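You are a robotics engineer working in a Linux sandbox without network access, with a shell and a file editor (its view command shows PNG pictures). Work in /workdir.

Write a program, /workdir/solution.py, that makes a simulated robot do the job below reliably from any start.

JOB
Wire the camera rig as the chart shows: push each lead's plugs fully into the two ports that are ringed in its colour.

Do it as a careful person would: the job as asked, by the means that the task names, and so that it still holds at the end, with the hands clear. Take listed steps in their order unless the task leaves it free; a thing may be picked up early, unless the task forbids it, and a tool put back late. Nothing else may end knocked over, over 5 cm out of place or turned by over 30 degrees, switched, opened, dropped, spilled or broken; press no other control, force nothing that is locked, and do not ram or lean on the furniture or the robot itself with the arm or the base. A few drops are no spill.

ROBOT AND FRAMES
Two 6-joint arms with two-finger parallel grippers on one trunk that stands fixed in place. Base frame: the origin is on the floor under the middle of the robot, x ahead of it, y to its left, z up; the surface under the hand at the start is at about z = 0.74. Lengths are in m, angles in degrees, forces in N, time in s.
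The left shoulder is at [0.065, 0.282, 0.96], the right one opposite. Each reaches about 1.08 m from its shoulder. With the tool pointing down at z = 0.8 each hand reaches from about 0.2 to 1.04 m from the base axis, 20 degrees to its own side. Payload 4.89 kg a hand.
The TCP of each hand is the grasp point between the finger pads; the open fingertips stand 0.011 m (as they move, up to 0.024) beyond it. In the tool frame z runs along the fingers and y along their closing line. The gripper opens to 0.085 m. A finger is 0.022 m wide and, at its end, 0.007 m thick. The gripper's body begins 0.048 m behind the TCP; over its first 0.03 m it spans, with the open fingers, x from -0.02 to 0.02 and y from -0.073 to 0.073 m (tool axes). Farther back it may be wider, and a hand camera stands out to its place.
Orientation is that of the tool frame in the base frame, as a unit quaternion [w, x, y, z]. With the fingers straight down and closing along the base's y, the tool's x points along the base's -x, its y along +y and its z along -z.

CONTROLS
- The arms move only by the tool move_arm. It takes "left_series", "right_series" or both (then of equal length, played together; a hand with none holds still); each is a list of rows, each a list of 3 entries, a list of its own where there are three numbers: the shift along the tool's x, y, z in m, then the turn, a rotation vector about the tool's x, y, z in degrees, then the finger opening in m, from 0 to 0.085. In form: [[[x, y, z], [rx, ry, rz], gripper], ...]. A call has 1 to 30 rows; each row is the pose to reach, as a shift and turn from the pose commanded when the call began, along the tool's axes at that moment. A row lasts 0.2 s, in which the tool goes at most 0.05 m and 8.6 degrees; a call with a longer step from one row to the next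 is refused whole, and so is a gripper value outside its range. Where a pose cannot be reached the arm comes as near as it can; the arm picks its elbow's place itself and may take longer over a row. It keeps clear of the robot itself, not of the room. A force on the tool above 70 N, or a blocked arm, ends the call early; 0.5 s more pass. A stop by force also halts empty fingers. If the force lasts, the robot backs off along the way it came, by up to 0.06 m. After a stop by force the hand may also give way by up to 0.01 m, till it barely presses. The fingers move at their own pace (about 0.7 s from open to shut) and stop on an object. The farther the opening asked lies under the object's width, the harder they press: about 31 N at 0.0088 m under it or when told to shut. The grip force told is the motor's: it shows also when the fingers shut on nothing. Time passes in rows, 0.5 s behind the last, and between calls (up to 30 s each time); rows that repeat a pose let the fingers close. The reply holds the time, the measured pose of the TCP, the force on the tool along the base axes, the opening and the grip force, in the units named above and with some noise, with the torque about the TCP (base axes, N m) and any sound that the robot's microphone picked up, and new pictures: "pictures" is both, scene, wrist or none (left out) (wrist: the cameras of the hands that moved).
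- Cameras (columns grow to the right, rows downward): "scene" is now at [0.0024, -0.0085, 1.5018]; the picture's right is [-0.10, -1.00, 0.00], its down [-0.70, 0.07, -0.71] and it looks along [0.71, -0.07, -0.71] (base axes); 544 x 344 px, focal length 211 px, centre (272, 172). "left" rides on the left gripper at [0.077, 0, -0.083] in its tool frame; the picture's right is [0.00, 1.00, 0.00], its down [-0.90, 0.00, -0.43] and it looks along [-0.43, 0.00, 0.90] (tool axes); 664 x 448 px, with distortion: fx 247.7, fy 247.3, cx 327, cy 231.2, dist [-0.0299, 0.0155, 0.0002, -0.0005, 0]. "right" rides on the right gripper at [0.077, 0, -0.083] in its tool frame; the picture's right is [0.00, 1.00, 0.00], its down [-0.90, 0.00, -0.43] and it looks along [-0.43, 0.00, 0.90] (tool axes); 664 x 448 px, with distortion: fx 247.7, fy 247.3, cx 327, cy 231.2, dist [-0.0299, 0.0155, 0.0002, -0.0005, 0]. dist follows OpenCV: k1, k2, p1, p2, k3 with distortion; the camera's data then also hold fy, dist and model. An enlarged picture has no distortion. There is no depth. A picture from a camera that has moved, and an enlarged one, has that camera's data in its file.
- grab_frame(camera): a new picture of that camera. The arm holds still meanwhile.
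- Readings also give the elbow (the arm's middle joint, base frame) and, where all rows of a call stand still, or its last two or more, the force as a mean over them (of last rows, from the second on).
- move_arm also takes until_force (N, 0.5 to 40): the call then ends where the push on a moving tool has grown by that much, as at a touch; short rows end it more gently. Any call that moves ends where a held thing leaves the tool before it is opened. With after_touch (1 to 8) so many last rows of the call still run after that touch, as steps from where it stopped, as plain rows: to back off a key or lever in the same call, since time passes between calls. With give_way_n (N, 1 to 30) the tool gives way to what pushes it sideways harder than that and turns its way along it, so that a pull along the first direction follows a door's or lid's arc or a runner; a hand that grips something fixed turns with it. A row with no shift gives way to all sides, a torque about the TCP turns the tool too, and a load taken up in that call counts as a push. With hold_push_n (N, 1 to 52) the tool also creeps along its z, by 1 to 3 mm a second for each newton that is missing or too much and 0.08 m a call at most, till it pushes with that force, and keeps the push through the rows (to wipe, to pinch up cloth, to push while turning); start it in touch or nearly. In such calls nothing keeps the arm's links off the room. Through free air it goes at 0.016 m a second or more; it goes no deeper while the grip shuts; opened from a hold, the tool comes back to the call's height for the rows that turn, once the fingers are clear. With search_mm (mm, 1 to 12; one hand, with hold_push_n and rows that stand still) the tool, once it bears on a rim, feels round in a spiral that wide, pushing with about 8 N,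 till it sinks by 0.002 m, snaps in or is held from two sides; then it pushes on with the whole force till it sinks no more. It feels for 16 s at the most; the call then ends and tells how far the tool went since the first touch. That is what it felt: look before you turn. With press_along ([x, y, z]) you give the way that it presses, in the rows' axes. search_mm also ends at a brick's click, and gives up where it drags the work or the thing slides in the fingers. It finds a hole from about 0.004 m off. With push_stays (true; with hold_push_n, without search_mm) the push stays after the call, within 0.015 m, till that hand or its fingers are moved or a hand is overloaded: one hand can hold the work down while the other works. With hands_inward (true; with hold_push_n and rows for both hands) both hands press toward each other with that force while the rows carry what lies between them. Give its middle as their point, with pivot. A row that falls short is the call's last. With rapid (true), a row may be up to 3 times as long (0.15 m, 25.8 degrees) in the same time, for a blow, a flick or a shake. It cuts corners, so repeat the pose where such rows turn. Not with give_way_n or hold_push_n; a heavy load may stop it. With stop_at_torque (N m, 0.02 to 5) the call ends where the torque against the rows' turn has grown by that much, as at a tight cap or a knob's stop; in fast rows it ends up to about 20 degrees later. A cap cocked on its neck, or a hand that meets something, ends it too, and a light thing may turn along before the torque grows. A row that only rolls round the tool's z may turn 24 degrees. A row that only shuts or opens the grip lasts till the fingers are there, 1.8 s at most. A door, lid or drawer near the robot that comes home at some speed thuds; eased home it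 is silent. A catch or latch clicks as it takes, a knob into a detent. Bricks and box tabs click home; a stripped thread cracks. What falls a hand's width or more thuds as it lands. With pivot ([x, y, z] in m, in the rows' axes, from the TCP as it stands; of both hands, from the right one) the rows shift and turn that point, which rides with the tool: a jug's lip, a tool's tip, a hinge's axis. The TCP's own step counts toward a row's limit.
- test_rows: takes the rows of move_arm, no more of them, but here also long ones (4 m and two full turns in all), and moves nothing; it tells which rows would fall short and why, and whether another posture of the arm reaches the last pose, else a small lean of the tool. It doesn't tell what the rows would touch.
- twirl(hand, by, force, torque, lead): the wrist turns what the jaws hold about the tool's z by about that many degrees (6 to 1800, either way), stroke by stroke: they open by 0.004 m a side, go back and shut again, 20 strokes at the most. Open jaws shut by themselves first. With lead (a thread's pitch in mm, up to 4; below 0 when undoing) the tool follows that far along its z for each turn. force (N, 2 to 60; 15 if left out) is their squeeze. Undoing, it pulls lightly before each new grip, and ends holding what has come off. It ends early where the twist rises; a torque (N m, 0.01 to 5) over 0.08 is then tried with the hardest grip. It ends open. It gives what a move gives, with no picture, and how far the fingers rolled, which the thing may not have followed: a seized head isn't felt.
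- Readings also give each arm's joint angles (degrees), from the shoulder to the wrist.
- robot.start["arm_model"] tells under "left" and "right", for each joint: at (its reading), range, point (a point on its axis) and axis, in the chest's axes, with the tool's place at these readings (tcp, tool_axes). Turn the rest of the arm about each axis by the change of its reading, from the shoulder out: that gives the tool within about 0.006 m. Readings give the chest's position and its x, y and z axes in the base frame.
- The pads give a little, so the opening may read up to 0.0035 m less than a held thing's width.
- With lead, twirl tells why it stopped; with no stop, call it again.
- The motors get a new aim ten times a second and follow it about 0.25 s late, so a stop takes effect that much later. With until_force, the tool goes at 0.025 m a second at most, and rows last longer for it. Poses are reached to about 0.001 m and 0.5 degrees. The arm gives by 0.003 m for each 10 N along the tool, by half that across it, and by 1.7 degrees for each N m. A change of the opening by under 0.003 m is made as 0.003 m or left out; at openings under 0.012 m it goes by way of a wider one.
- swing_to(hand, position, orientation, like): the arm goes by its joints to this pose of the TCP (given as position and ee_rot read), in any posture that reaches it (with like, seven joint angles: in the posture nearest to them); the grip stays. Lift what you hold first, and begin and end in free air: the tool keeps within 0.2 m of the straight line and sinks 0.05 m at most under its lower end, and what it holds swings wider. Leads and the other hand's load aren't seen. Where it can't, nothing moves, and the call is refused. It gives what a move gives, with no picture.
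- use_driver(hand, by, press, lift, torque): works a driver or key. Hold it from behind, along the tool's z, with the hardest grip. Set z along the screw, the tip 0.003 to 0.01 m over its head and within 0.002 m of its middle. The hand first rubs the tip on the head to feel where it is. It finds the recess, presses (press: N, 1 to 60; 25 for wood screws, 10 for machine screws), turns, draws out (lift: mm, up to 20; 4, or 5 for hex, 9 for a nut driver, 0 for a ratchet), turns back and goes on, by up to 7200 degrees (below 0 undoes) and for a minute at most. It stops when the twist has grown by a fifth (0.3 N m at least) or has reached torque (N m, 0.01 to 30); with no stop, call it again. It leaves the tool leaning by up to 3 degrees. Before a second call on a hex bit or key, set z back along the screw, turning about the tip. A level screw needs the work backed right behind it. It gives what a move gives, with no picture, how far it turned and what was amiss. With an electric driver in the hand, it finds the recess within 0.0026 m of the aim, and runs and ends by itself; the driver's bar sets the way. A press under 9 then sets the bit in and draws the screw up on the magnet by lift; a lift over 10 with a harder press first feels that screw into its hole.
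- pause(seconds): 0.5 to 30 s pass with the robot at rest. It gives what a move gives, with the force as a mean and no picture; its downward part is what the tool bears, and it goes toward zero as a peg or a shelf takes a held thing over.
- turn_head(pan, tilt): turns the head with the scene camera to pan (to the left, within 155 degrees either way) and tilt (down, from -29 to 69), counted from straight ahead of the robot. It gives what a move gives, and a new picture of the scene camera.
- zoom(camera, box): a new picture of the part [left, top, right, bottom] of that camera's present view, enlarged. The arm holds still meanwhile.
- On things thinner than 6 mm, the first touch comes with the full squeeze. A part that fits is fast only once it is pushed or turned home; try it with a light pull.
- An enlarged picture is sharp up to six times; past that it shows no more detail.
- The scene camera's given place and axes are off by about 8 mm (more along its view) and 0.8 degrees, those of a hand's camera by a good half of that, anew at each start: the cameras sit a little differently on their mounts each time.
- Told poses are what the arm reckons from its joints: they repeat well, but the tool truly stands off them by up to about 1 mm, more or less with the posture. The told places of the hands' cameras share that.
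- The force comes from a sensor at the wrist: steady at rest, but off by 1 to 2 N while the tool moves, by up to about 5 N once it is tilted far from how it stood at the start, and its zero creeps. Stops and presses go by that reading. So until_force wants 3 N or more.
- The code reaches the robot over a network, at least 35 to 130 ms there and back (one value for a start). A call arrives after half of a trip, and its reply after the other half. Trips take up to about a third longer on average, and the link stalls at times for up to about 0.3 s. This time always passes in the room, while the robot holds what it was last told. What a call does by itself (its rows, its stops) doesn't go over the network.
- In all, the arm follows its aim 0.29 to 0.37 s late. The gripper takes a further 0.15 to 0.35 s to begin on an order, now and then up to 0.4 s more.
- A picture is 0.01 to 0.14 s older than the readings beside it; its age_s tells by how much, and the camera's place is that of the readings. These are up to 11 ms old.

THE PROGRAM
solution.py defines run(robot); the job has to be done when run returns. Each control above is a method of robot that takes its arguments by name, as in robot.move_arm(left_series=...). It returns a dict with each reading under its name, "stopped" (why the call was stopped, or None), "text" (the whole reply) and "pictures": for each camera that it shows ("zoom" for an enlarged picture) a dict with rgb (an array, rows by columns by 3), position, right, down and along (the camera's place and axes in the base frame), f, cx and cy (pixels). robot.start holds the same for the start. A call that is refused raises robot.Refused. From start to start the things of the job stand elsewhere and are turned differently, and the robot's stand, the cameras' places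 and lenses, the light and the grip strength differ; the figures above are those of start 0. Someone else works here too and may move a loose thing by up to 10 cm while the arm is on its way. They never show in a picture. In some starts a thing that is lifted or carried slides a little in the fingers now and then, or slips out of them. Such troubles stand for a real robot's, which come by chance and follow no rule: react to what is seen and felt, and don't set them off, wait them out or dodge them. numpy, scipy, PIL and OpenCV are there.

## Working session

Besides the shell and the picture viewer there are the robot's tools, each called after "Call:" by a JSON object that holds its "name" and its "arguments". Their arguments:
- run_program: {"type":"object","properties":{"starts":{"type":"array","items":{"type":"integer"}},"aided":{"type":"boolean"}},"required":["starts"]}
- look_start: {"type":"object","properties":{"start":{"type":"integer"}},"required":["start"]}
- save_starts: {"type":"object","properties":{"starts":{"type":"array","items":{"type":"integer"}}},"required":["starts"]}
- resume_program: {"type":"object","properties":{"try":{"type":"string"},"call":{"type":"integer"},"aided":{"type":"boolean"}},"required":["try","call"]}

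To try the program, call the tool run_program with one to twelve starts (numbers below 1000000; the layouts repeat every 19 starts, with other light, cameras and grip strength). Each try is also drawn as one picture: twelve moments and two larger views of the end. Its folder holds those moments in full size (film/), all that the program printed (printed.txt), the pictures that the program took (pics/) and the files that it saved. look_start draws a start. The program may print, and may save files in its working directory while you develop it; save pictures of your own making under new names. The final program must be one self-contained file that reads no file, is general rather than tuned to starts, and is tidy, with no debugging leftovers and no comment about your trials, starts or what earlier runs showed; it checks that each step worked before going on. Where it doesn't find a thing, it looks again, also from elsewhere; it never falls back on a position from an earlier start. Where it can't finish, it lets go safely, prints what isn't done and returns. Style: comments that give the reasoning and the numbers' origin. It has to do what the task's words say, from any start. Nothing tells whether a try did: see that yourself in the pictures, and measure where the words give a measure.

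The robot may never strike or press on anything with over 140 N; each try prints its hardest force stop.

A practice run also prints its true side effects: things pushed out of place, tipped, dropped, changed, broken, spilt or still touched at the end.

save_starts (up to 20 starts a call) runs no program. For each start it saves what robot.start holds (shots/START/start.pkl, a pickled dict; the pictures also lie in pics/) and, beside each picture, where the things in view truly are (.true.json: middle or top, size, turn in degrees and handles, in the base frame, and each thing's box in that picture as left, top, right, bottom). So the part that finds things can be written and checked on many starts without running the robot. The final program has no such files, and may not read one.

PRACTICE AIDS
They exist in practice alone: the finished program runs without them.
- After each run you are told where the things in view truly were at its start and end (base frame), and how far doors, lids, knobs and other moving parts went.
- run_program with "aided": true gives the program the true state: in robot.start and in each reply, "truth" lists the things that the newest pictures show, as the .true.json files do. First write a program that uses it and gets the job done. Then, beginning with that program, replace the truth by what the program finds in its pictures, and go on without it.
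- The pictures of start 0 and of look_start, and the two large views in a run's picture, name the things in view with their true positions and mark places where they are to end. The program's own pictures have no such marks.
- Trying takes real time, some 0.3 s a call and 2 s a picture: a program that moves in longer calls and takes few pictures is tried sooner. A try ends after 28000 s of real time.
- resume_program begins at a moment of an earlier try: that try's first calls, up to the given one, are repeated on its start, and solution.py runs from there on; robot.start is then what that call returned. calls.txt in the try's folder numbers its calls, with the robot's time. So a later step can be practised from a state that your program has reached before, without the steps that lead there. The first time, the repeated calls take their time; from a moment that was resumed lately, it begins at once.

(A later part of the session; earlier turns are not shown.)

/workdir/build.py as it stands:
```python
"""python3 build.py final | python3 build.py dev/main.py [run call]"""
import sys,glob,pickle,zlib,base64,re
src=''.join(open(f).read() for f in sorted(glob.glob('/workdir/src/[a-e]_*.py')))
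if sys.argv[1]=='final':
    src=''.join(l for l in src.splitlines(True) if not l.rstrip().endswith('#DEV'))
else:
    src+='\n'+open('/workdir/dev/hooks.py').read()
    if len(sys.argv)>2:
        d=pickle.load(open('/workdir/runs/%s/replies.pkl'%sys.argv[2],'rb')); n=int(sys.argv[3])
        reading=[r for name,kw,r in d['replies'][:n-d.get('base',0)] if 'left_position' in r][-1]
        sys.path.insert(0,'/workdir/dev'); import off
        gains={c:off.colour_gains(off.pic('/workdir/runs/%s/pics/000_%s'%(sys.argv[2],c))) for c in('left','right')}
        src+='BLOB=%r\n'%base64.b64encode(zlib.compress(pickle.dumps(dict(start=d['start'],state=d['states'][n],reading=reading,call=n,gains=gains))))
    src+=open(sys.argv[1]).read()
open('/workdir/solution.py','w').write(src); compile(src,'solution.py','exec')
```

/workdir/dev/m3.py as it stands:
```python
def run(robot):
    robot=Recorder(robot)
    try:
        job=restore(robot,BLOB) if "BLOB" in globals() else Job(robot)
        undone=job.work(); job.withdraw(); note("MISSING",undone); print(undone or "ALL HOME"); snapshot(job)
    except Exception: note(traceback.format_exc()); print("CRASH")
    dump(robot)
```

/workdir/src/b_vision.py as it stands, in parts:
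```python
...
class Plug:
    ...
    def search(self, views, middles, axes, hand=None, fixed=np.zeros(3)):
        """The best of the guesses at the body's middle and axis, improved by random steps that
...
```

```bash
cd /workdir && awk '{t=$1+0; if (t>826) print}' runs/039_start2044/log.txt | grep -v "register\|find" | cut -c1-150; python3 - <<'E'
import glob,re,collections,numpy as np
d=collections.defaultdict(list)
for f in sorted(glob.glob('/workdir/runs/02[2358]_*/log.txt')):
    for l in open(f):
        m=re.search(r"standing (\(.*\)) out (\S+) share (\S+) of (\d)",l)
        if m and float(m[3])>0.15*int(m[4]):
            d[m[1]].append(float(m[2]))
            if float(m[2])>=0.65: print(f[14:27],l.strip())
for k,v in sorted(d.items()): print(k,len(v),np.percentile(v,[0,5,50,95,100]).round(1))
E
grep -B12 -A8 "push left 2.2 off.*F \[0. 0. 0" runs/025_start2034/log.txt | cut -c1-150
```

```text
 826.7 #556 DONE ('red', 'hub')
 842.3 #566 standing ('blue', 'device') out -0.3 share 2.24 of 4
 842.3 #566 standing ('purple', 'hub') out 0.3 share 3.31 of 4
 842.3 #566 standing ('red', 'device') out 0.1 share 2.69 of 4
 842.3 #566 standing ('green', 'device') out -0.3 share 2.47 of 4
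 842.3 #566 standing ('orange', 'device') out -0.3 share 2.44 of 4
 842.3 #566 standing ('green', 'hub') out 1.0 share 2.75 of 4
 842.3 #566 standing ('blue', 'hub') out 0.0 share 2.75 of 4
 842.3 #566 standing ('red', 'hub') out -0.4 share 3.50 of 4
 842.3 #566 standing ('yellow', 'device') out -0.0 share 1.97 of 4
 842.3 #566 standing ('orange', 'hub') out 0.0 share 3.11 of 4
 842.3 #566 standing ('purple', 'device') out -0.4 share 2.27 of 4
 842.3 #566 standing ('yellow', 'hub') out 0.0 share 2.83 of 4
 865.2 #576 standing ('green', 'hub') out 1.2 share 4.42 of 8
 881.9 #586 standing ('green', 'hub') out 1.0 share 3.14 of 4
 901.0 #596 standing ('green', 'hub') out 1.2 share 5.16 of 8
 908.5 #599   push left 1.3 off [-0.19 -0.32] F [0. 0. 0.] turn 0.29 
 909.7 #600   push left 1.2 off [-0.34 -0.1 ] F [-1.9  1.1  8. ] turn 0.70 
 911.0 #601   push left 0.4 off [-0.73 -0.23] F [-2.2 -1.8 13.4] turn 0.45 
 912.2 #602   push left 0.1 off [-0.65 -0.44] F [-3.  -0.3 21.1] turn 0.33 
 913.5 #603   push left -1.4 off [-0.27 -0.73] F [-3.7  1.1 25.6] turn 0.25 
 914.7 #604   push left -3.8 off [-0.81 -0.4 ] F [-1.8 -0.9 27.8] turn 0.55 
 918.5 #607 DONE ('green', 'hub')
 934.3 #617 standing ('blue', 'device') out -0.3 share 2.24 of 4
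 934.3 #617 standing ('purple', 'hub') out 0.3 share 3.19 of 4
 934.3 #617 standing ('red', 'device') out 0.1 share 2.65 of 4
 934.3 #617 standing ('green', 'device') out -0.2 share 2.44 of 4
 934.3 #617 standing ('orange', 'device') out 0.1 share 2.32 of 4
 934.3 #617 standing ('green', 'hub') out 0.0 share 2.89 of 4
 934.3 #617 standing ('blue', 'hub') out 0.0 share 2.84 of 4
 934.3 #617 standing ('red', 'hub') out -0.3 share 3.44 of 4
 934.3 #617 standing ('yellow', 'device') out -0.0 share 2.02 of 4
 934.3 #617 standing ('orange', 'hub') out 0.0 share 3.22 of 4
 934.3 #617 standing ('purple', 'device') out -0.3 share 2.46 of 4
 934.3 #617 standing ('yellow', 'hub') out -0.3 share 2.81 of 4
 940.2 #618 MISSING []
022_start2001 566.6 #404 standing ('green', 'device') out 1.1 share 1.78 of 4
022_start2001 587.0 #414 standing ('green', 'device') out 0.8 share 2.70 of 8
022_start2004 674.1 #467 standing ('purple', 'hub') out 1.0 share 2.47 of 4
022_start2004 674.1 #467 standing ('purple', 'device') out 1.5 share 1.61 of 4
022_start2004 695.6 #477 standing ('purple', 'hub') out 1.0 share 3.65 of 8
022_start2004 711.9 #487 standing ('purple', 'hub') out 1.2 share 2.48 of 4
022_start2004 731.0 #497 standing ('purple', 'hub') out 1.1 share 3.66 of 8
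022_start2006 629.3 #428 standing ('green', 'hub') out 0.8 share 2.00 of 4
023_start2016 580.3 #418 standing ('yellow', 'device') out 1.1 share 2.20 of 4
023_start2020 1067.1 #784 standing ('yellow', 'device') out 1.5 share 2.73 of 3
023_start2020 1067.1 #784 standing ('yellow', 'hub') out 0.8 share 2.89 of 3
023_start2020 1067.1 #784 standing ('blue', 'device') out 1.6 share 0.81 of 3
023_start2020 1086.8 #794 standing ('yellow', 'device') out 1.2 share 4.77 of 7
023_start2020 1086.8 #794 standing ('yellow', 'hub') out 0.7 share 4.83 of 7
023_start2020 1086.8 #794 standing ('blue', 'device') out 2.1 share 2.62 of 7
023_start2020 1100.9 #802 standing ('yellow', 'device') out 1.5 share 2.55 of 3
023_start2020 1118.5 #812 standing ('yellow', 'device') out 1.5 share 3.77 of 7
023_start2020 1241.4 #895 standing ('yellow', 'device') out 1.5 share 2.00 of 2
023_start2020 1241.4 #895 standing ('green', 'hub') out 0.7 share 1.48 of 2
023_start2020 1241.4 #895 standing ('orange', 'device') out 1.3 share 1.71 of 2
023_start2020 1241.4 #895 standing ('blue', 'device') out 1.8 share 0.36 of 2
023_start2020 1260.9 #905 standing ('yellow', 'device') out 1.5 share 3.85 of 6
023_start2020 1260.9 #905 standing ('green', 'hub') out 0.7 share 3.01 of 6
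023_start2020 1260.9 #905 standing ('orange', 'device') out 0.7 share 3.52 of 6
023_start2020 1260.9 #905 standing ('blue', 'device') out 1.6 share 1.26 of 6
025_start2034 618.8 #400 standing ('purple', 'hub') out 2.2 share 2.34 of 4
025_start2034 642.5 #410 standing ('purple', 'hub') out 2.1 share 3.83 of 8
025_start2034 659.4 #420 standing ('purple', 'hub') out 1.7 share 2.16 of 4
025_start2034 679.6 #430 standing ('purple', 'hub') out 2.1 share 4.03 of 8
028_start2044 897.7 #604 standing ('green', 'hub') out 0.7 share 2.55 of 4
028_start2044 919.6 #614 standing ('green', 'hub') out 0.7 share 4.12 of 8
028_start2044 1126.3 #743 standing ('green', 'hub') out 0.8 share 2.50 of 4
028_start2044 1148.4 #753 standing ('green', 'hub') out 0.9 share 3.32 of 8
('blue', 'device') 100 [-0.6 -0.4 -0.1  0.3  2.1]
('blue', 'hub') 50 [-0.4 -0.3 -0.   0.3  0.6]
('green', 'device') 99 [-0.8 -0.5 -0.1  0.3  1.1]
('green', 'hub') 56 [-0.2 -0.   0.1  0.7  0.9]
('orange', 'device') 99 [-3.4 -0.5  0.1  0.4  1.3]
('orange', 'hub') 51 [-0.3 -0.2  0.   0.3  0.4]
('purple', 'device') 99 [-0.5 -0.4  0.   0.4  1.5]
('purple', 'hub') 55 [-0.5 -0.4 -0.1  1.8  2.2]
('red', 'device') 98 [-1.3 -0.8 -0.2  0.2  0.5]
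('red', 'hub') 51 [-0.6 -0.6 -0.3  0.   0.3]
('yellow', 'device') 103 [-1.  -0.7  0.1  1.2  1.5]
('yellow', 'hub') 49 [-0.3 -0.2  0.   0.3  0.8]
 659.4 #420 find 7.5 [ 0. -1.  0.]
 659.4 #420 register [8] 8 rig mm/deg [ 0.2   0.59 -0.06] nudges [-0.   0.3 -0.1 -0.5  0.1  0.3]
 659.4 #420 standing ('purple', 'hub') out 1.7 share 2.16 of 4
 665.2 #423 find 8.4 [-2.  -0.1  0. ]
 665.2 #423 register [8] 8 rig mm/deg [1.05 0.54 0.05] nudges [-0.   0.7 -0.3 -0.3 -0.  -0.1]
 669.6 #425 find 6.8 [-1. -1.  0.]
 669.6 #425 register [7] 7 rig mm/deg [ 0.45  0.51 -0.12] nudges [-0.  -0.3  0.1 -0.1  0.2  0.7]
 675.2 #428 find 8.2 [0. 0. 0.]
 675.2 #428 register [10] 10 rig mm/deg [1.01 0.4  0.12] nudges [-0.   0.1 -0.1 -0.1  0.3  0.7]
 679.6 #430 find 5.8 [ 0. -1.  0.]
 679.6 #430 register [4] 4 rig mm/deg [ 0.42  0.72 -0.1 ] nudges [ 0.   0.1 -0.  -0.7  0.   0.1]
 679.6 #430 standing ('purple', 'hub') out 2.1 share 4.03 of 8
 688.2 #433   push left 2.2 off [0.47 0.29] F [0. 0. 0.] turn 0.35 
 689.6 #434   push left 2.2 off [0.29 0.46] F [-2.4  1.   6. ] turn 0.82 
 690.9 #435   push left 0.1 off [0.33 0.28] F [1.1 3.3 9.5] turn 0.49 
 692.2 #436   push left 0.0 off [0.46 0.43] F [ 0.3  1.6 16.6] turn 0.26 
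 693.6 #437   push left -1.1 off [0.37 0.61] F [ 1.8  2.2 21. ] turn 0.29 
 695.0 #438   push left -3.8 off [0.8  0.61] F [ 1.5  2.5 23. ] turn 0.42 
 699.0 #441 DONE ('purple', 'hub')
 703.1 #444 find 8.8 [-1.  1.  0.]
 703.1 #444 register [10] 10 rig mm/deg [-0.23 -0.39  0.06] nudges [ 0.  -0.4  0.1 -0.4  0.2  1. ]
```

```bash
cd /workdir && python3 build.py dev/m3.py && wc -l solution.py src/*.py && ls && cat dev/tally.py | head -60
```

```text
  1817 solution.py
   155 src/a_head.py
   560 src/b_vision.py
   299 src/c_motion.py
   580 src/d_job.py
   159 src/e_run.py
  3570 total
build.py
dev
pics
runs
shots
solution.py
src
src_bak_023
src_bak_028
start0
import glob,re,sys
for f in sorted(glob.glob('/workdir/runs/%s_*/log.txt'%sys.argv[1])):
    t=open(f).read()
    try: print(f.split('/')[-2],'sights',t.count(' sight '),'spots',t.count(' spot '),'rake',t.count('rake'),'reach',t.count('out of reach'),'setb',t.count('SETBACK'),'pushes',len(re.findall(r'push left .* F \[0\. 0\. 0\.\]',t)),'max out',max(float(x) for x in re.findall(r'standing .* out (-?[\d.]+)',t)[-12:]),'min share',min(float(x) for x in re.findall(r' sight .* share ([\d.]+)',t)),'rig moves',max(max(abs(float(v)) for v in x.split()) for x in re.findall(r'find [\d.]+ \[(.*?)\]',t)))
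    except Exception as e: print(f,e)
```

Call:
{"name": "run_program", "arguments": {"starts": [2048,2049,2050,2051,2052,2053,2054,2055,2056,2057,2058,2059]}}

```text
start 2048: the program ran to its end; ended at 1114 s after 703 calls; force stops 0; side effects: none; picture: runs/040_start2048/film.png
truly, at the start (base frame, m): blue lead middle [0.749, 0.478, 0.746]; blue plug middle [0.632, 0.496, 0.75], turned -89.0 degrees; blue plug middle [0.632, 0.457, 0.75], turned -89.0 degrees; yellow lead middle [0.751, 0.396, 0.746]; yellow plug middle [0.63, 0.414, 0.75], turned -89.0 degrees; yellow plug middle [0.631, 0.374, 0.75], turned -89.0 degrees; purple lead middle [0.752, 0.314, 0.746]; purple plug middle [0.634, 0.332, 0.75], turned -89.0 degrees; purple plug middle [0.634, 0.292, 0.75], turned -89.0 degrees; red lead middle [0.767, -0.185, 0.746]; red plug middle [0.648, -0.172, 0.75], turned -86.0 degrees; red plug middle [0.65, -0.212, 0.75], turned -87.0 degrees; orange lead middle [0.772, -0.266, 0.746]; orange plug middle [0.651, -0.254, 0.75], turned -86.0 degrees; orange plug middle [0.653, -0.294, 0.75], turned -87.0 degrees; green lead middle [0.776, -0.349, 0.746]
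truly, at the end (base frame, m): blue lead middle [0.746, 0.177, 0.828]; blue plug middle [0.681, 0.17, 0.794], turned -90.0 degrees; blue plug middle [0.663, 0.127, 0.803], turned -94.0 degrees; yellow lead middle [0.741, 0.14, 0.843]; yellow plug middle [0.681, 0.082, 0.792], turned -156.0 degrees; yellow plug middle [0.795, 0.151, 0.804], turned -88.0 degrees; purple lead middle [0.741, 0.104, 0.85]; purple plug middle [0.68, -0.006, 0.794], turned -162.0 degrees; purple plug middle [0.795, 0.092, 0.812], turned -89.0 degrees; red lead middle [0.784, -0.057, 0.858]; red plug middle [0.794, 0.027, 0.8], turned -93.0 degrees; red plug middle [0.68, -0.05, 0.794], turned -17.0 degrees; orange lead middle [0.738, -0.056, 0.824]; orange plug middle [0.794, -0.033, 0.804], turned -93.0 degrees; orange plug middle [0.68, 0.038, 0.792], turned -17.0 degrees; green lead middle [0.723, -0.01, 0.817]
the hub's yellow plug: as the plug is held, the hand cannot bring it to the port
the device's blue plug: the fingers shut to 20 mm, which is not the plug's size
the device's blue plug: the fingers shut to 20 mm, which is not the plug's size
the device's blue plug: the fingers shut to 20 mm, which is not the plug's size
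the device's blue plug: the fingers shut to 20 mm, which is not the plug's size
the device's blue plug: the fingers shut to 20 mm, which is not the plug's size
the device's blue plug: the fingers shut to 20 mm, which is not the plug's size
the device's blue plug: the fingers shut to 20 mm, which is not the plug's size
["the device's blue plug is not home"]

start 2049: the program ran to its end; ended at 660 s after 449 calls; force stops 0; side effects: none; picture: runs/040_start2049/film.png
truly, at the start (base frame, m): blue lead middle [0.701, 0.429, 0.746]; blue plug middle [0.583, 0.442, 0.75], turned -87.0 degrees; blue plug middle [0.585, 0.402, 0.75], turned -87.0 degrees; yellow lead middle [0.706, 0.347, 0.746]; yellow plug middle [0.585, 0.36, 0.75], turned -87.0 degrees; yellow plug middle [0.587, 0.32, 0.75], turned -87.0 degrees; purple lead middle [0.71, 0.265, 0.746]; purple plug middle [0.592, 0.278, 0.75], turned -87.0 degrees; purple plug middle [0.594, 0.239, 0.75], turned -87.0 degrees; red lead middle [0.707, -0.249, 0.746]; red plug middle [0.589, -0.232, 0.75], turned -89.0 degrees; red plug middle [0.59, -0.272, 0.75], turned -89.0 degrees; orange lead middle [0.709, -0.331, 0.746]; orange plug middle [0.588, -0.314, 0.75], turned -89.0 degrees; orange plug middle [0.589, -0.354, 0.75], turned -89.0 degrees; green lead middle [0.71, -0.413, 0.746]
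truly, at the end (base frame, m): blue lead middle [0.719, 0.158, 0.802]; blue plug middle [0.65, 0.101, 0.795], turned 94.0 degrees; blue plug middle [0.762, 0.133, 0.807], turned -85.0 degrees; yellow lead middle [0.699, 0.114, 0.827]; yellow plug middle [0.655, 0.013, 0.792], turned -150.0 degrees; yellow plug middle [0.764, 0.089, 0.804], turned -79.0 degrees; purple lead middle [0.702, 0.028, 0.861]; purple plug middle [0.66, -0.075, 0.794], turned -149.0 degrees; purple plug middle [0.768, 0.029, 0.812], turned -85.0 degrees; red lead middle [0.765, -0.12, 0.856]; red plug middle [0.772, -0.035, 0.8], turned -86.0 degrees; red plug middle [0.662, -0.119, 0.794], turned -17.0 degrees; orange lead middle [0.727, -0.118, 0.82]; orange plug middle [0.775, -0.095, 0.804], turned -89.0 degrees; orange plug middle [0.657, -0.031, 0.792], turned -22.0 degrees; green lead middle [0.728, -0.055, 0.809]
the device's blue plug: as the plug is held, the hand cannot bring it to the port
ALL HOME

start 2050: the program ran to its end; ended at 642 s after 403 calls; force stops 0; side effects: none; picture: runs/040_start2050/film.png
truly, at the start (base frame, m): blue lead middle [0.694, 0.418, 0.746]; blue plug middle [0.576, 0.423, 0.75], turned -82.0 degrees; blue plug middle [0.581, 0.383, 0.75], turned -82.0 degrees; yellow lead middle [0.705, 0.337, 0.746]; yellow plug middle [0.584, 0.341, 0.75], turned -82.0 degrees; yellow plug middle [0.589, 0.302, 0.75], turned -82.0 degrees; purple lead middle [0.716, 0.256, 0.746]; purple plug middle [0.597, 0.26, 0.75], turned -82.0 degrees; purple plug middle [0.602, 0.221, 0.75], turned -82.0 degrees; red lead middle [0.71, -0.254, 0.746]; red plug middle [0.594, -0.224, 0.75], turned -95.0 degrees; red plug middle [0.591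, -0.264, 0.75], turned -95.0 degrees; orange lead middle [0.703, -0.336, 0.746]; orange plug middle [0.585, -0.306, 0.75], turned -95.0 degrees; orange plug middle [0.582, -0.345, 0.75], turned -95.0 degrees; green lead middle [0.696, -0.418, 0.746]
truly, at the end (base frame, m): blue lead middle [0.739, 0.119, 0.891]; blue plug middle [0.672, 0.111, 0.795], turned 88.0 degrees; blue plug middle [0.787, 0.131, 0.807], turned -92.0 degrees; yellow lead middle [0.71, 0.099, 0.858]; yellow plug middle [0.668, 0.023, 0.792], turned -163.0 degrees; yellow plug middle [0.785, 0.087, 0.804], turned -90.0 degrees; purple lead middle [0.732, 0.04, 0.863]; purple plug middle [0.663, -0.065, 0.794], turned -159.0 degrees; purple plug middle [0.782, 0.027, 0.812], turned -92.0 degrees; red lead middle [0.765, -0.121, 0.853]; red plug middle [0.779, -0.037, 0.8], turned -94.0 degrees; red plug middle [0.661, -0.109, 0.794], turned -24.0 degrees; orange lead middle [0.725, -0.113, 0.817]; orange plug middle [0.776, -0.097, 0.804], turned -92.0 degrees; orange plug middle [0.666, -0.021, 0.792], turned -30.0 degrees; green lead middle [0.735, -0.051, 0.811]
ALL HOME

start 2051: the program ran to its end; ended at 680 s after 442 calls; force stops 0; side effects: none; picture: runs/040_start2051/film.png
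truly, at the start (base frame, m): blue lead middle [0.827, 0.458, 0.746]; blue plug middle [0.71, 0.477, 0.75], turned -90.0 degrees; blue plug middle [0.71, 0.437, 0.75], turned -90.0 degrees; yellow lead middle [0.828, 0.376, 0.746]; yellow plug middle [0.708, 0.395, 0.75], turned -90.0 degrees; yellow plug middle [0.708, 0.355, 0.75], turned -90.0 degrees; purple lead middle [0.829, 0.294, 0.746]; purple plug middle [0.711, 0.313, 0.75], turned -90.0 degrees; purple plug middle [0.711, 0.273, 0.75], turned -90.0 degrees; red lead middle [0.811, -0.185, 0.746]; red plug middle [0.693, -0.168, 0.75], turned -89.0 degrees; red plug middle [0.694, -0.208, 0.75], turned -89.0 degrees; orange lead middle [0.813, -0.267, 0.746]; orange plug middle [0.693, -0.25, 0.75], turned -89.0 degrees; orange plug middle [0.694, -0.29, 0.75], turned -89.0 degrees; green lead middle [0.815, -0.349, 0.746]
truly, at the end (base frame, m): blue lead middle [0.839, 0.177, 0.895]; blue plug middle [0.776, 0.168, 0.795], turned 94.0 degrees; blue plug middle [0.889, 0.198, 0.807], turned -87.0 degrees; yellow lead middle [0.812, 0.157, 0.863]; yellow plug middle [0.779, 0.08, 0.792], turned -148.0 degrees; yellow plug middle [0.891, 0.154, 0.804], turned -84.0 degrees; purple lead middle [0.839, 0.101, 0.868]; purple plug middle [0.782, -0.008, 0.794], turned -158.0 degrees; purple plug middle [0.893, 0.094, 0.812], turned -86.0 degrees; red lead middle [0.877, -0.057, 0.81]; red plug middle [0.895, 0.03, 0.8], turned -90.0 degrees; red plug middle [0.784, -0.052, 0.794], turned -33.0 degrees; orange lead middle [0.862, -0.051, 0.827]; orange plug middle [0.897, -0.03, 0.804], turned -91.0 degrees; orange plug middle [0.781, 0.036, 0.792], turned -29.0 degrees; green lead middle [0.852,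 0.011, 0.812]
ALL HOME

start 2052: the program ran to its end; ended at 593 s after 398 calls; force stops 0; side effects: none; picture: runs/040_start2052/film.png
truly, at the start (base frame, m): blue lead middle [0.781, 0.366, 0.746]; blue plug middle [0.665, 0.392, 0.75], turned -93.0 degrees; blue plug middle [0.663, 0.352, 0.75], turned -93.0 degrees; yellow lead middle [0.777, 0.284, 0.746]; yellow plug middle [0.658, 0.311, 0.75], turned -93.0 degrees; yellow plug middle [0.656, 0.271, 0.75], turned -93.0 degrees; purple lead middle [0.772, 0.202, 0.746]; purple plug middle [0.656, 0.229, 0.75], turned -93.0 degrees; purple plug middle [0.654, 0.189, 0.75], turned -93.0 degrees; red lead middle [0.755, -0.292, 0.746]; red plug middle [0.637, -0.277, 0.75], turned -88.0 degrees; red plug middle [0.639, -0.317, 0.75], turned -88.0 degrees; orange lead middle [0.759, -0.374, 0.746]; orange plug middle [0.638, -0.359, 0.75], turned -88.0 degrees; orange plug middle [0.64, -0.399, 0.75], turned -88.0 degrees; green lead middle [0.762, -0.456, 0.746]
truly, at the end (base frame, m): blue lead middle [0.816, 0.075, 0.896]; blue plug middle [0.754, 0.069, 0.795], turned 89.0 degrees; blue plug middle [0.869, 0.092, 0.807], turned -90.0 degrees; yellow lead middle [0.79, 0.056, 0.865]; yellow plug middle [0.752, -0.019, 0.792], turned -155.0 degrees; yellow plug middle [0.868, 0.048, 0.804], turned -89.0 degrees; purple lead middle [0.813, -0.001, 0.868]; purple plug middle [0.75, -0.107, 0.794], turned -160.0 degrees; purple plug middle [0.867, -0.011, 0.812], turned -91.0 degrees; red lead middle [0.852, -0.161, 0.856]; red plug middle [0.865, -0.076, 0.8], turned -90.0 degrees; red plug middle [0.749, -0.151, 0.794], turned -17.0 degrees; orange lead middle [0.813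, -0.152, 0.817]; orange plug middle [0.863, -0.136, 0.804], turned -91.0 degrees; orange plug middle [0.751, -0.063, 0.792], turned -15.0 degrees; green lead middle [0.82, -0.094, 0.812]
ALL HOME

start 2053: the program ran to its end; ended at 739 s after 478 calls; force stops 0; side effects: none; picture: runs/040_start2053/film.png
truly, at the start (base frame, m): blue lead middle [0.717, 0.361, 0.746]; blue plug middle [0.6, 0.382, 0.75], turned -91.0 degrees; blue plug middle [0.599, 0.342, 0.75], turned -91.0 degrees; yellow lead middle [0.716, 0.279, 0.746]; yellow plug middle [0.596, 0.3, 0.75], turned -91.0 degrees; yellow plug middle [0.596, 0.26, 0.75], turned -91.0 degrees; purple lead middle [0.715, 0.197, 0.746]; purple plug middle [0.598, 0.218, 0.75], turned -91.0 degrees; purple plug middle [0.597, 0.178, 0.75], turned -91.0 degrees; red lead middle [0.712, -0.289, 0.746]; red plug middle [0.594, -0.271, 0.75], turned -89.0 degrees; red plug middle [0.595, -0.311, 0.75], turned -89.0 degrees; orange lead middle [0.714, -0.371, 0.746]; orange plug middle [0.593, -0.353, 0.75], turned -89.0 degrees; orange plug middle [0.594, -0.393, 0.75], turned -89.0 degrees; green lead middle [0.715, -0.453, 0.746]
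truly, at the end (base frame, m): blue lead middle [0.735, 0.077, 0.896]; blue plug middle [0.675, 0.072, 0.795], turned 89.0 degrees; blue plug middle [0.79, 0.094, 0.807], turned -91.0 degrees; yellow lead middle [0.71, 0.057, 0.863]; yellow plug middle [0.671, -0.016, 0.792], turned -157.0 degrees; yellow plug middle [0.788, 0.05, 0.804], turned -91.0 degrees; purple lead middle [0.732, 0.001, 0.867]; purple plug middle [0.668, -0.103, 0.794], turned -163.0 degrees; purple plug middle [0.786, -0.01, 0.812], turned -92.0 degrees; red lead middle [0.768, -0.157, 0.86]; red plug middle [0.783, -0.074, 0.8], turned -94.0 degrees; red plug middle [0.666, -0.148, 0.794], turned -17.0 degrees; orange lead middle [0.715, -0.157, 0.828]; orange plug middle [0.781, -0.134, 0.804], turned -92.0 degrees; orange plug middle [0.67, -0.06, 0.792], turned -29.0 degrees; green lead middle [0.697, -0.1, 0.819]
ALL HOME

start 2054: the program ran to its end; ended at 681 s after 426 calls; force stops 0; side effects: none; picture: runs/040_start2054/film.png
truly, at the start (base frame, m): blue lead middle [0.81, 0.463, 0.746]; blue plug middle [0.692, 0.475, 0.75], turned -86.0 degrees; blue plug middle [0.694, 0.435, 0.75], turned -86.0 degrees; yellow lead middle [0.816, 0.381, 0.746]; yellow plug middle [0.695, 0.393, 0.75], turned -86.0 degrees; yellow plug middle [0.698, 0.353, 0.75], turned -86.0 degrees; purple lead middle [0.822, 0.3, 0.746]; purple plug middle [0.703, 0.311, 0.75], turned -86.0 degrees; purple plug middle [0.706, 0.271, 0.75], turned -86.0 degrees; red lead middle [0.823, -0.2, 0.746]; red plug middle [0.705, -0.18, 0.75], turned -90.0 degrees; red plug middle [0.705, -0.22, 0.75], turned -90.0 degrees; orange lead middle [0.823, -0.282, 0.746]; orange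 plug middle [0.703, -0.262, 0.75], turned -90.0 degrees; orange plug middle [0.703, -0.302, 0.75], turned -90.0 degrees; green lead middle [0.822, -0.364, 0.746]
truly, at the end (base frame, m): blue lead middle [0.812, 0.163, 0.892]; blue plug middle [0.747, 0.156, 0.795], turned 89.0 degrees; blue plug middle [0.861, 0.179, 0.807], turned -90.0 degrees; yellow lead middle [0.783, 0.143, 0.859]; yellow plug middle [0.744, 0.069, 0.792], turned -163.0 degrees; yellow plug middle [0.86, 0.135, 0.804], turned -89.0 degrees; purple lead middle [0.808, 0.087, 0.864]; purple plug middle [0.741, -0.019, 0.794], turned -158.0 degrees; purple plug middle [0.858, 0.075, 0.812], turned -92.0 degrees; red lead middle [0.844, -0.073, 0.856]; red plug middle [0.857, 0.011, 0.8], turned -93.0 degrees; red plug middle [0.741, -0.063, 0.794], turned -17.0 degrees; orange lead middle [0.804, -0.069, 0.82]; orange plug middle [0.855, -0.049, 0.804], turned -95.0 degrees; orange plug middle [0.743, 0.024, 0.792], turned -36.0 degrees; green lead middle [0.812, -0.006, 0.811]
ALL HOME

start 2055: the program ran to its end; ended at 633 s after 413 calls; force stops 0; side effects: none; picture: runs/040_start2055/film.png
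truly, at the start (base frame, m): blue lead middle [0.808, 0.427, 0.746]; blue plug middle [0.691, 0.449, 0.75], turned -91.0 degrees; blue plug middle [0.691, 0.409, 0.75], turned -91.0 degrees; yellow lead middle [0.807, 0.345, 0.746]; yellow plug middle [0.688, 0.367, 0.75], turned -91.0 degrees; yellow plug middle [0.687, 0.327, 0.75], turned -91.0 degrees; purple lead middle [0.806, 0.263, 0.746]; purple plug middle [0.689, 0.285, 0.75], turned -91.0 degrees; purple plug middle [0.688, 0.245, 0.75], turned -91.0 degrees; red lead middle [0.802, -0.252, 0.746]; red plug middle [0.686, -0.224, 0.75], turned -94.0 degrees; red plug middle [0.684, -0.264, 0.75], turned -94.0 degrees; orange lead middle [0.797, -0.333, 0.746]; orange plug middle [0.679, -0.306, 0.75], turned -94.0 degrees; orange plug middle [0.676, -0.346, 0.75], turned -94.0 degrees; green lead middle [0.791, -0.416, 0.746]
truly, at the end (base frame, m): blue lead middle [0.825, 0.121, 0.89]; blue plug middle [0.754, 0.111, 0.795], turned 91.0 degrees; blue plug middle [0.868, 0.138, 0.807], turned -88.0 degrees; yellow lead middle [0.792, 0.101, 0.86]; yellow plug middle [0.755, 0.023, 0.792], turned -163.0 degrees; yellow plug middle [0.868, 0.094, 0.804], turned -86.0 degrees; purple lead middle [0.82, 0.043, 0.863]; purple plug middle [0.756, -0.065, 0.794], turned -154.0 degrees; purple plug middle [0.869, 0.034, 0.812], turned -90.0 degrees; red lead middle [0.86, -0.115, 0.855]; red plug middle [0.869, -0.03, 0.8], turned -95.0 degrees; red plug middle [0.756, -0.109, 0.794], turned -20.0 degrees; orange lead middle [0.82, -0.111, 0.82]; orange plug middle [0.87, -0.09, 0.804], turned -90.0 degrees; orange plug middle [0.755, -0.021, 0.792], turned -31.0 degrees; green lead middle [0.826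, -0.048, 0.812]
ALL HOME

start 2056: the program ran to its end; ended at 627 s after 396 calls; force stops 0; side effects: none; picture: runs/040_start2056/film.png
truly, at the start (base frame, m): blue lead middle [0.714, 0.364, 0.746]; blue plug middle [0.598, 0.391, 0.75], turned -93.0 degrees; blue plug middle [0.596, 0.351, 0.75], turned -93.0 degrees; yellow lead middle [0.709, 0.283, 0.746]; yellow plug middle [0.591, 0.309, 0.75], turned -93.0 degrees; yellow plug middle [0.588, 0.269, 0.75], turned -93.0 degrees; purple lead middle [0.705, 0.201, 0.746]; purple plug middle [0.588, 0.227, 0.75], turned -93.0 degrees; purple plug middle [0.586, 0.187, 0.75], turned -93.0 degrees; red lead middle [0.702, -0.302, 0.746]; red plug middle [0.585, -0.281, 0.75], turned -90.0 degrees; red plug middle [0.585, -0.321, 0.75], turned -90.0 degrees; orange lead middle [0.702, -0.384, 0.746]; orange plug middle [0.582, -0.363, 0.75], turned -90.0 degrees; orange plug middle [0.582, -0.403, 0.75], turned -90.0 degrees; green lead middle [0.701, -0.466, 0.746]
truly, at the end (base frame, m): blue lead middle [0.73, 0.132, 0.828]; blue plug middle [0.66, 0.05, 0.795], turned -87.0 degrees; blue plug middle [0.773, 0.081, 0.807], turned -86.0 degrees; yellow lead middle [0.717, 0.059, 0.852]; yellow plug middle [0.663, -0.038, 0.792], turned -147.0 degrees; yellow plug middle [0.775, 0.036, 0.804], turned -86.0 degrees; purple lead middle [0.706, -0.026, 0.866]; purple plug middle [0.666, -0.126, 0.794], turned -161.0 degrees; purple plug middle [0.777, -0.024, 0.812], turned -85.0 degrees; red lead middle [0.771, -0.173, 0.854]; red plug middle [0.779, -0.088, 0.8], turned -87.0 degrees; red plug middle [0.668, -0.17, 0.794], turned -18.0 degrees; orange lead middle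 [0.731, -0.168, 0.816]; orange plug middle [0.781, -0.147, 0.804], turned -89.0 degrees; orange plug middle [0.665, -0.082, 0.792], turned -21.0 degrees; green lead middle [0.737, -0.109, 0.813]
ALL HOME

start 2057: the program ran to its end; ended at 618 s after 413 calls; force stops 0; side effects: none; picture: runs/040_start2057/film.png
truly, at the start (base frame, m): blue lead middle [0.759, 0.471, 0.746]; blue plug middle [0.64, 0.483, 0.75], turned -86.0 degrees; blue plug middle [0.643, 0.443, 0.75], turned -86.0 degrees; yellow lead middle [0.765, 0.39, 0.746]; yellow plug middle [0.644, 0.401, 0.75], turned -86.0 degrees; yellow plug middle [0.647, 0.361, 0.75], turned -86.0 degrees; purple lead middle [0.772, 0.308, 0.746]; purple plug middle [0.653, 0.319, 0.75], turned -86.0 degrees; purple plug middle [0.656, 0.279, 0.75], turned -86.0 degrees; red lead middle [0.782, -0.194, 0.746]; red plug middle [0.665, -0.17, 0.75], turned -92.0 degrees; red plug middle [0.663, -0.21, 0.75], turned -92.0 degrees; orange lead middle [0.778, -0.276, 0.746]; orange plug middle [0.659, -0.252, 0.75], turned -92.0 degrees; orange plug middle [0.658, -0.292, 0.75], turned -92.0 degrees; green lead middle [0.775, -0.359, 0.746]
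truly, at the end (base frame, m): blue lead middle [0.785, 0.214, 0.806]; blue plug middle [0.703, 0.165, 0.795], turned 91.0 degrees; blue plug middle [0.817, 0.191, 0.807], turned -89.0 degrees; yellow lead middle [0.757, 0.171, 0.843]; yellow plug middle [0.703, 0.077, 0.792], turned -158.0 degrees; yellow plug middle [0.817, 0.147, 0.804], turned -81.0 degrees; purple lead middle [0.746, 0.089, 0.864]; purple plug middle [0.703, -0.011, 0.794], turned -155.0 degrees; purple plug middle [0.817, 0.087, 0.812], turned -90.0 degrees; red lead middle [0.807, -0.062, 0.858]; red plug middle [0.817, 0.023, 0.8], turned -91.0 degrees; red plug middle [0.704, -0.055, 0.794], turned -17.0 degrees; orange lead middle [0.762, -0.061, 0.826]; orange plug middle [0.817, -0.037, 0.804], turned -93.0 degrees; orange plug middle [0.703, 0.033, 0.792], turned -30.0 degrees; green lead middle [0.745, -0.016, 0.817]
ALL HOME

start 2058: the program ran to its end; ended at 650 s after 426 calls; force stops 0; side effects: none; picture: runs/040_start2058/film.png
truly, at the start (base frame, m): blue lead middle [0.677, 0.501, 0.746]; blue plug middle [0.56, 0.523, 0.75], turned -91.0 degrees; blue plug middle [0.559, 0.483, 0.75], turned -91.0 degrees; yellow lead middle [0.676, 0.42, 0.746]; yellow plug middle [0.556, 0.441, 0.75], turned -91.0 degrees; yellow plug middle [0.556, 0.401, 0.75], turned -91.0 degrees; purple lead middle [0.675, 0.338, 0.746]; purple plug middle [0.558, 0.359, 0.75], turned -91.0 degrees; purple plug middle [0.557, 0.319, 0.75], turned -91.0 degrees; red lead middle [0.652, -0.145, 0.746]; red plug middle [0.534, -0.124, 0.75], turned -91.0 degrees; red plug middle [0.534, -0.164, 0.75], turned -91.0 degrees; orange lead middle [0.651, -0.227, 0.746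]; orange plug middle [0.531, -0.206, 0.75], turned -91.0 degrees; orange plug middle [0.53, -0.246, 0.75], turned -91.0 degrees; green lead middle [0.649, -0.31, 0.746]
truly, at the end (base frame, m): blue lead middle [0.667, 0.259, 0.833]; blue plug middle [0.6, 0.21, 0.795], turned -92.0 degrees; blue plug middle [0.714, 0.234, 0.807], turned -91.0 degrees; yellow lead middle [0.668, 0.214, 0.838]; yellow plug middle [0.599, 0.122, 0.792], turned -161.0 degrees; yellow plug middle [0.714, 0.191, 0.804], turned -88.0 degrees; purple lead middle [0.668, 0.15, 0.844]; purple plug middle [0.597, 0.035, 0.794], turned -151.0 degrees; purple plug middle [0.713, 0.131, 0.812], turned -91.0 degrees; red lead middle [0.7, -0.018, 0.855]; red plug middle [0.712, 0.067, 0.8], turned -90.0 degrees; red plug middle [0.597, -0.01, 0.794], turned -15.0 degrees; orange lead middle [0.66, -0.011, 0.811]; orange plug middle [0.711, 0.007, 0.804], turned -93.0 degrees; orange plug middle [0.598, 0.078, 0.792], turned -28.0 degrees; green lead middle [0.668, 0.049, 0.812]
the hub's purple plug: the plug slipped from the fingers
ALL HOME

start 2059: the program ran to its end; ended at 649 s after 428 calls; force stops 0; side effects: none; picture: runs/040_start2059/film.png
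truly, at the start (base frame, m): blue lead middle [0.756, 0.375, 0.746]; blue plug middle [0.639, 0.394, 0.75], turned -90.0 degrees; blue plug middle [0.639, 0.355, 0.75], turned -90.0 degrees; yellow lead middle [0.757, 0.293, 0.746]; yellow plug middle [0.637, 0.312, 0.75], turned -90.0 degrees; yellow plug middle [0.637, 0.272, 0.75], turned -90.0 degrees; purple lead middle [0.757, 0.211, 0.746]; purple plug middle [0.639, 0.23, 0.75], turned -90.0 degrees; purple plug middle [0.639, 0.19, 0.75], turned -90.0 degrees; red lead middle [0.763, -0.288, 0.746]; red plug middle [0.644, -0.273, 0.75], turned -88.0 degrees; red plug middle [0.646, -0.313, 0.75], turned -88.0 degrees; orange lead middle [0.766, -0.37, 0.746]; orange plug middle [0.645, -0.355, 0.75], turned -88.0 degrees; orange plug middle [0.647, -0.395, 0.75], turned -88.0 degrees; green lead middle [0.769, -0.452, 0.746]
truly, at the end (base frame, m): blue lead middle [0.749, 0.043, 0.896]; blue plug middle [0.683, 0.064, 0.795], turned -92.0 degrees; blue plug middle [0.798, 0.087, 0.807], turned -90.0 degrees; yellow lead middle [0.743, 0.062, 0.829]; yellow plug middle [0.68, -0.023, 0.792], turned -167.0 degrees; yellow plug middle [0.796, 0.042, 0.804], turned -90.0 degrees; purple lead middle [0.737, -0.012, 0.87]; purple plug middle [0.676, -0.111, 0.794], turned -170.0 degrees; purple plug middle [0.794, -0.017, 0.812], turned -90.0 degrees; red lead middle [0.778, -0.165, 0.86]; red plug middle [0.792, -0.082, 0.8], turned -94.0 degrees; red plug middle [0.675, -0.155, 0.794], turned -21.0 degrees; orange lead middle [0.735, -0.163, 0.828]; orange plug middle [0.789, -0.141, 0.804], turned -92.0 degrees; orange plug middle [0.678, -0.067, 0.792], turned -36.0 degrees; green lead middle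 [0.719, -0.118, 0.818]
ALL HOME
```

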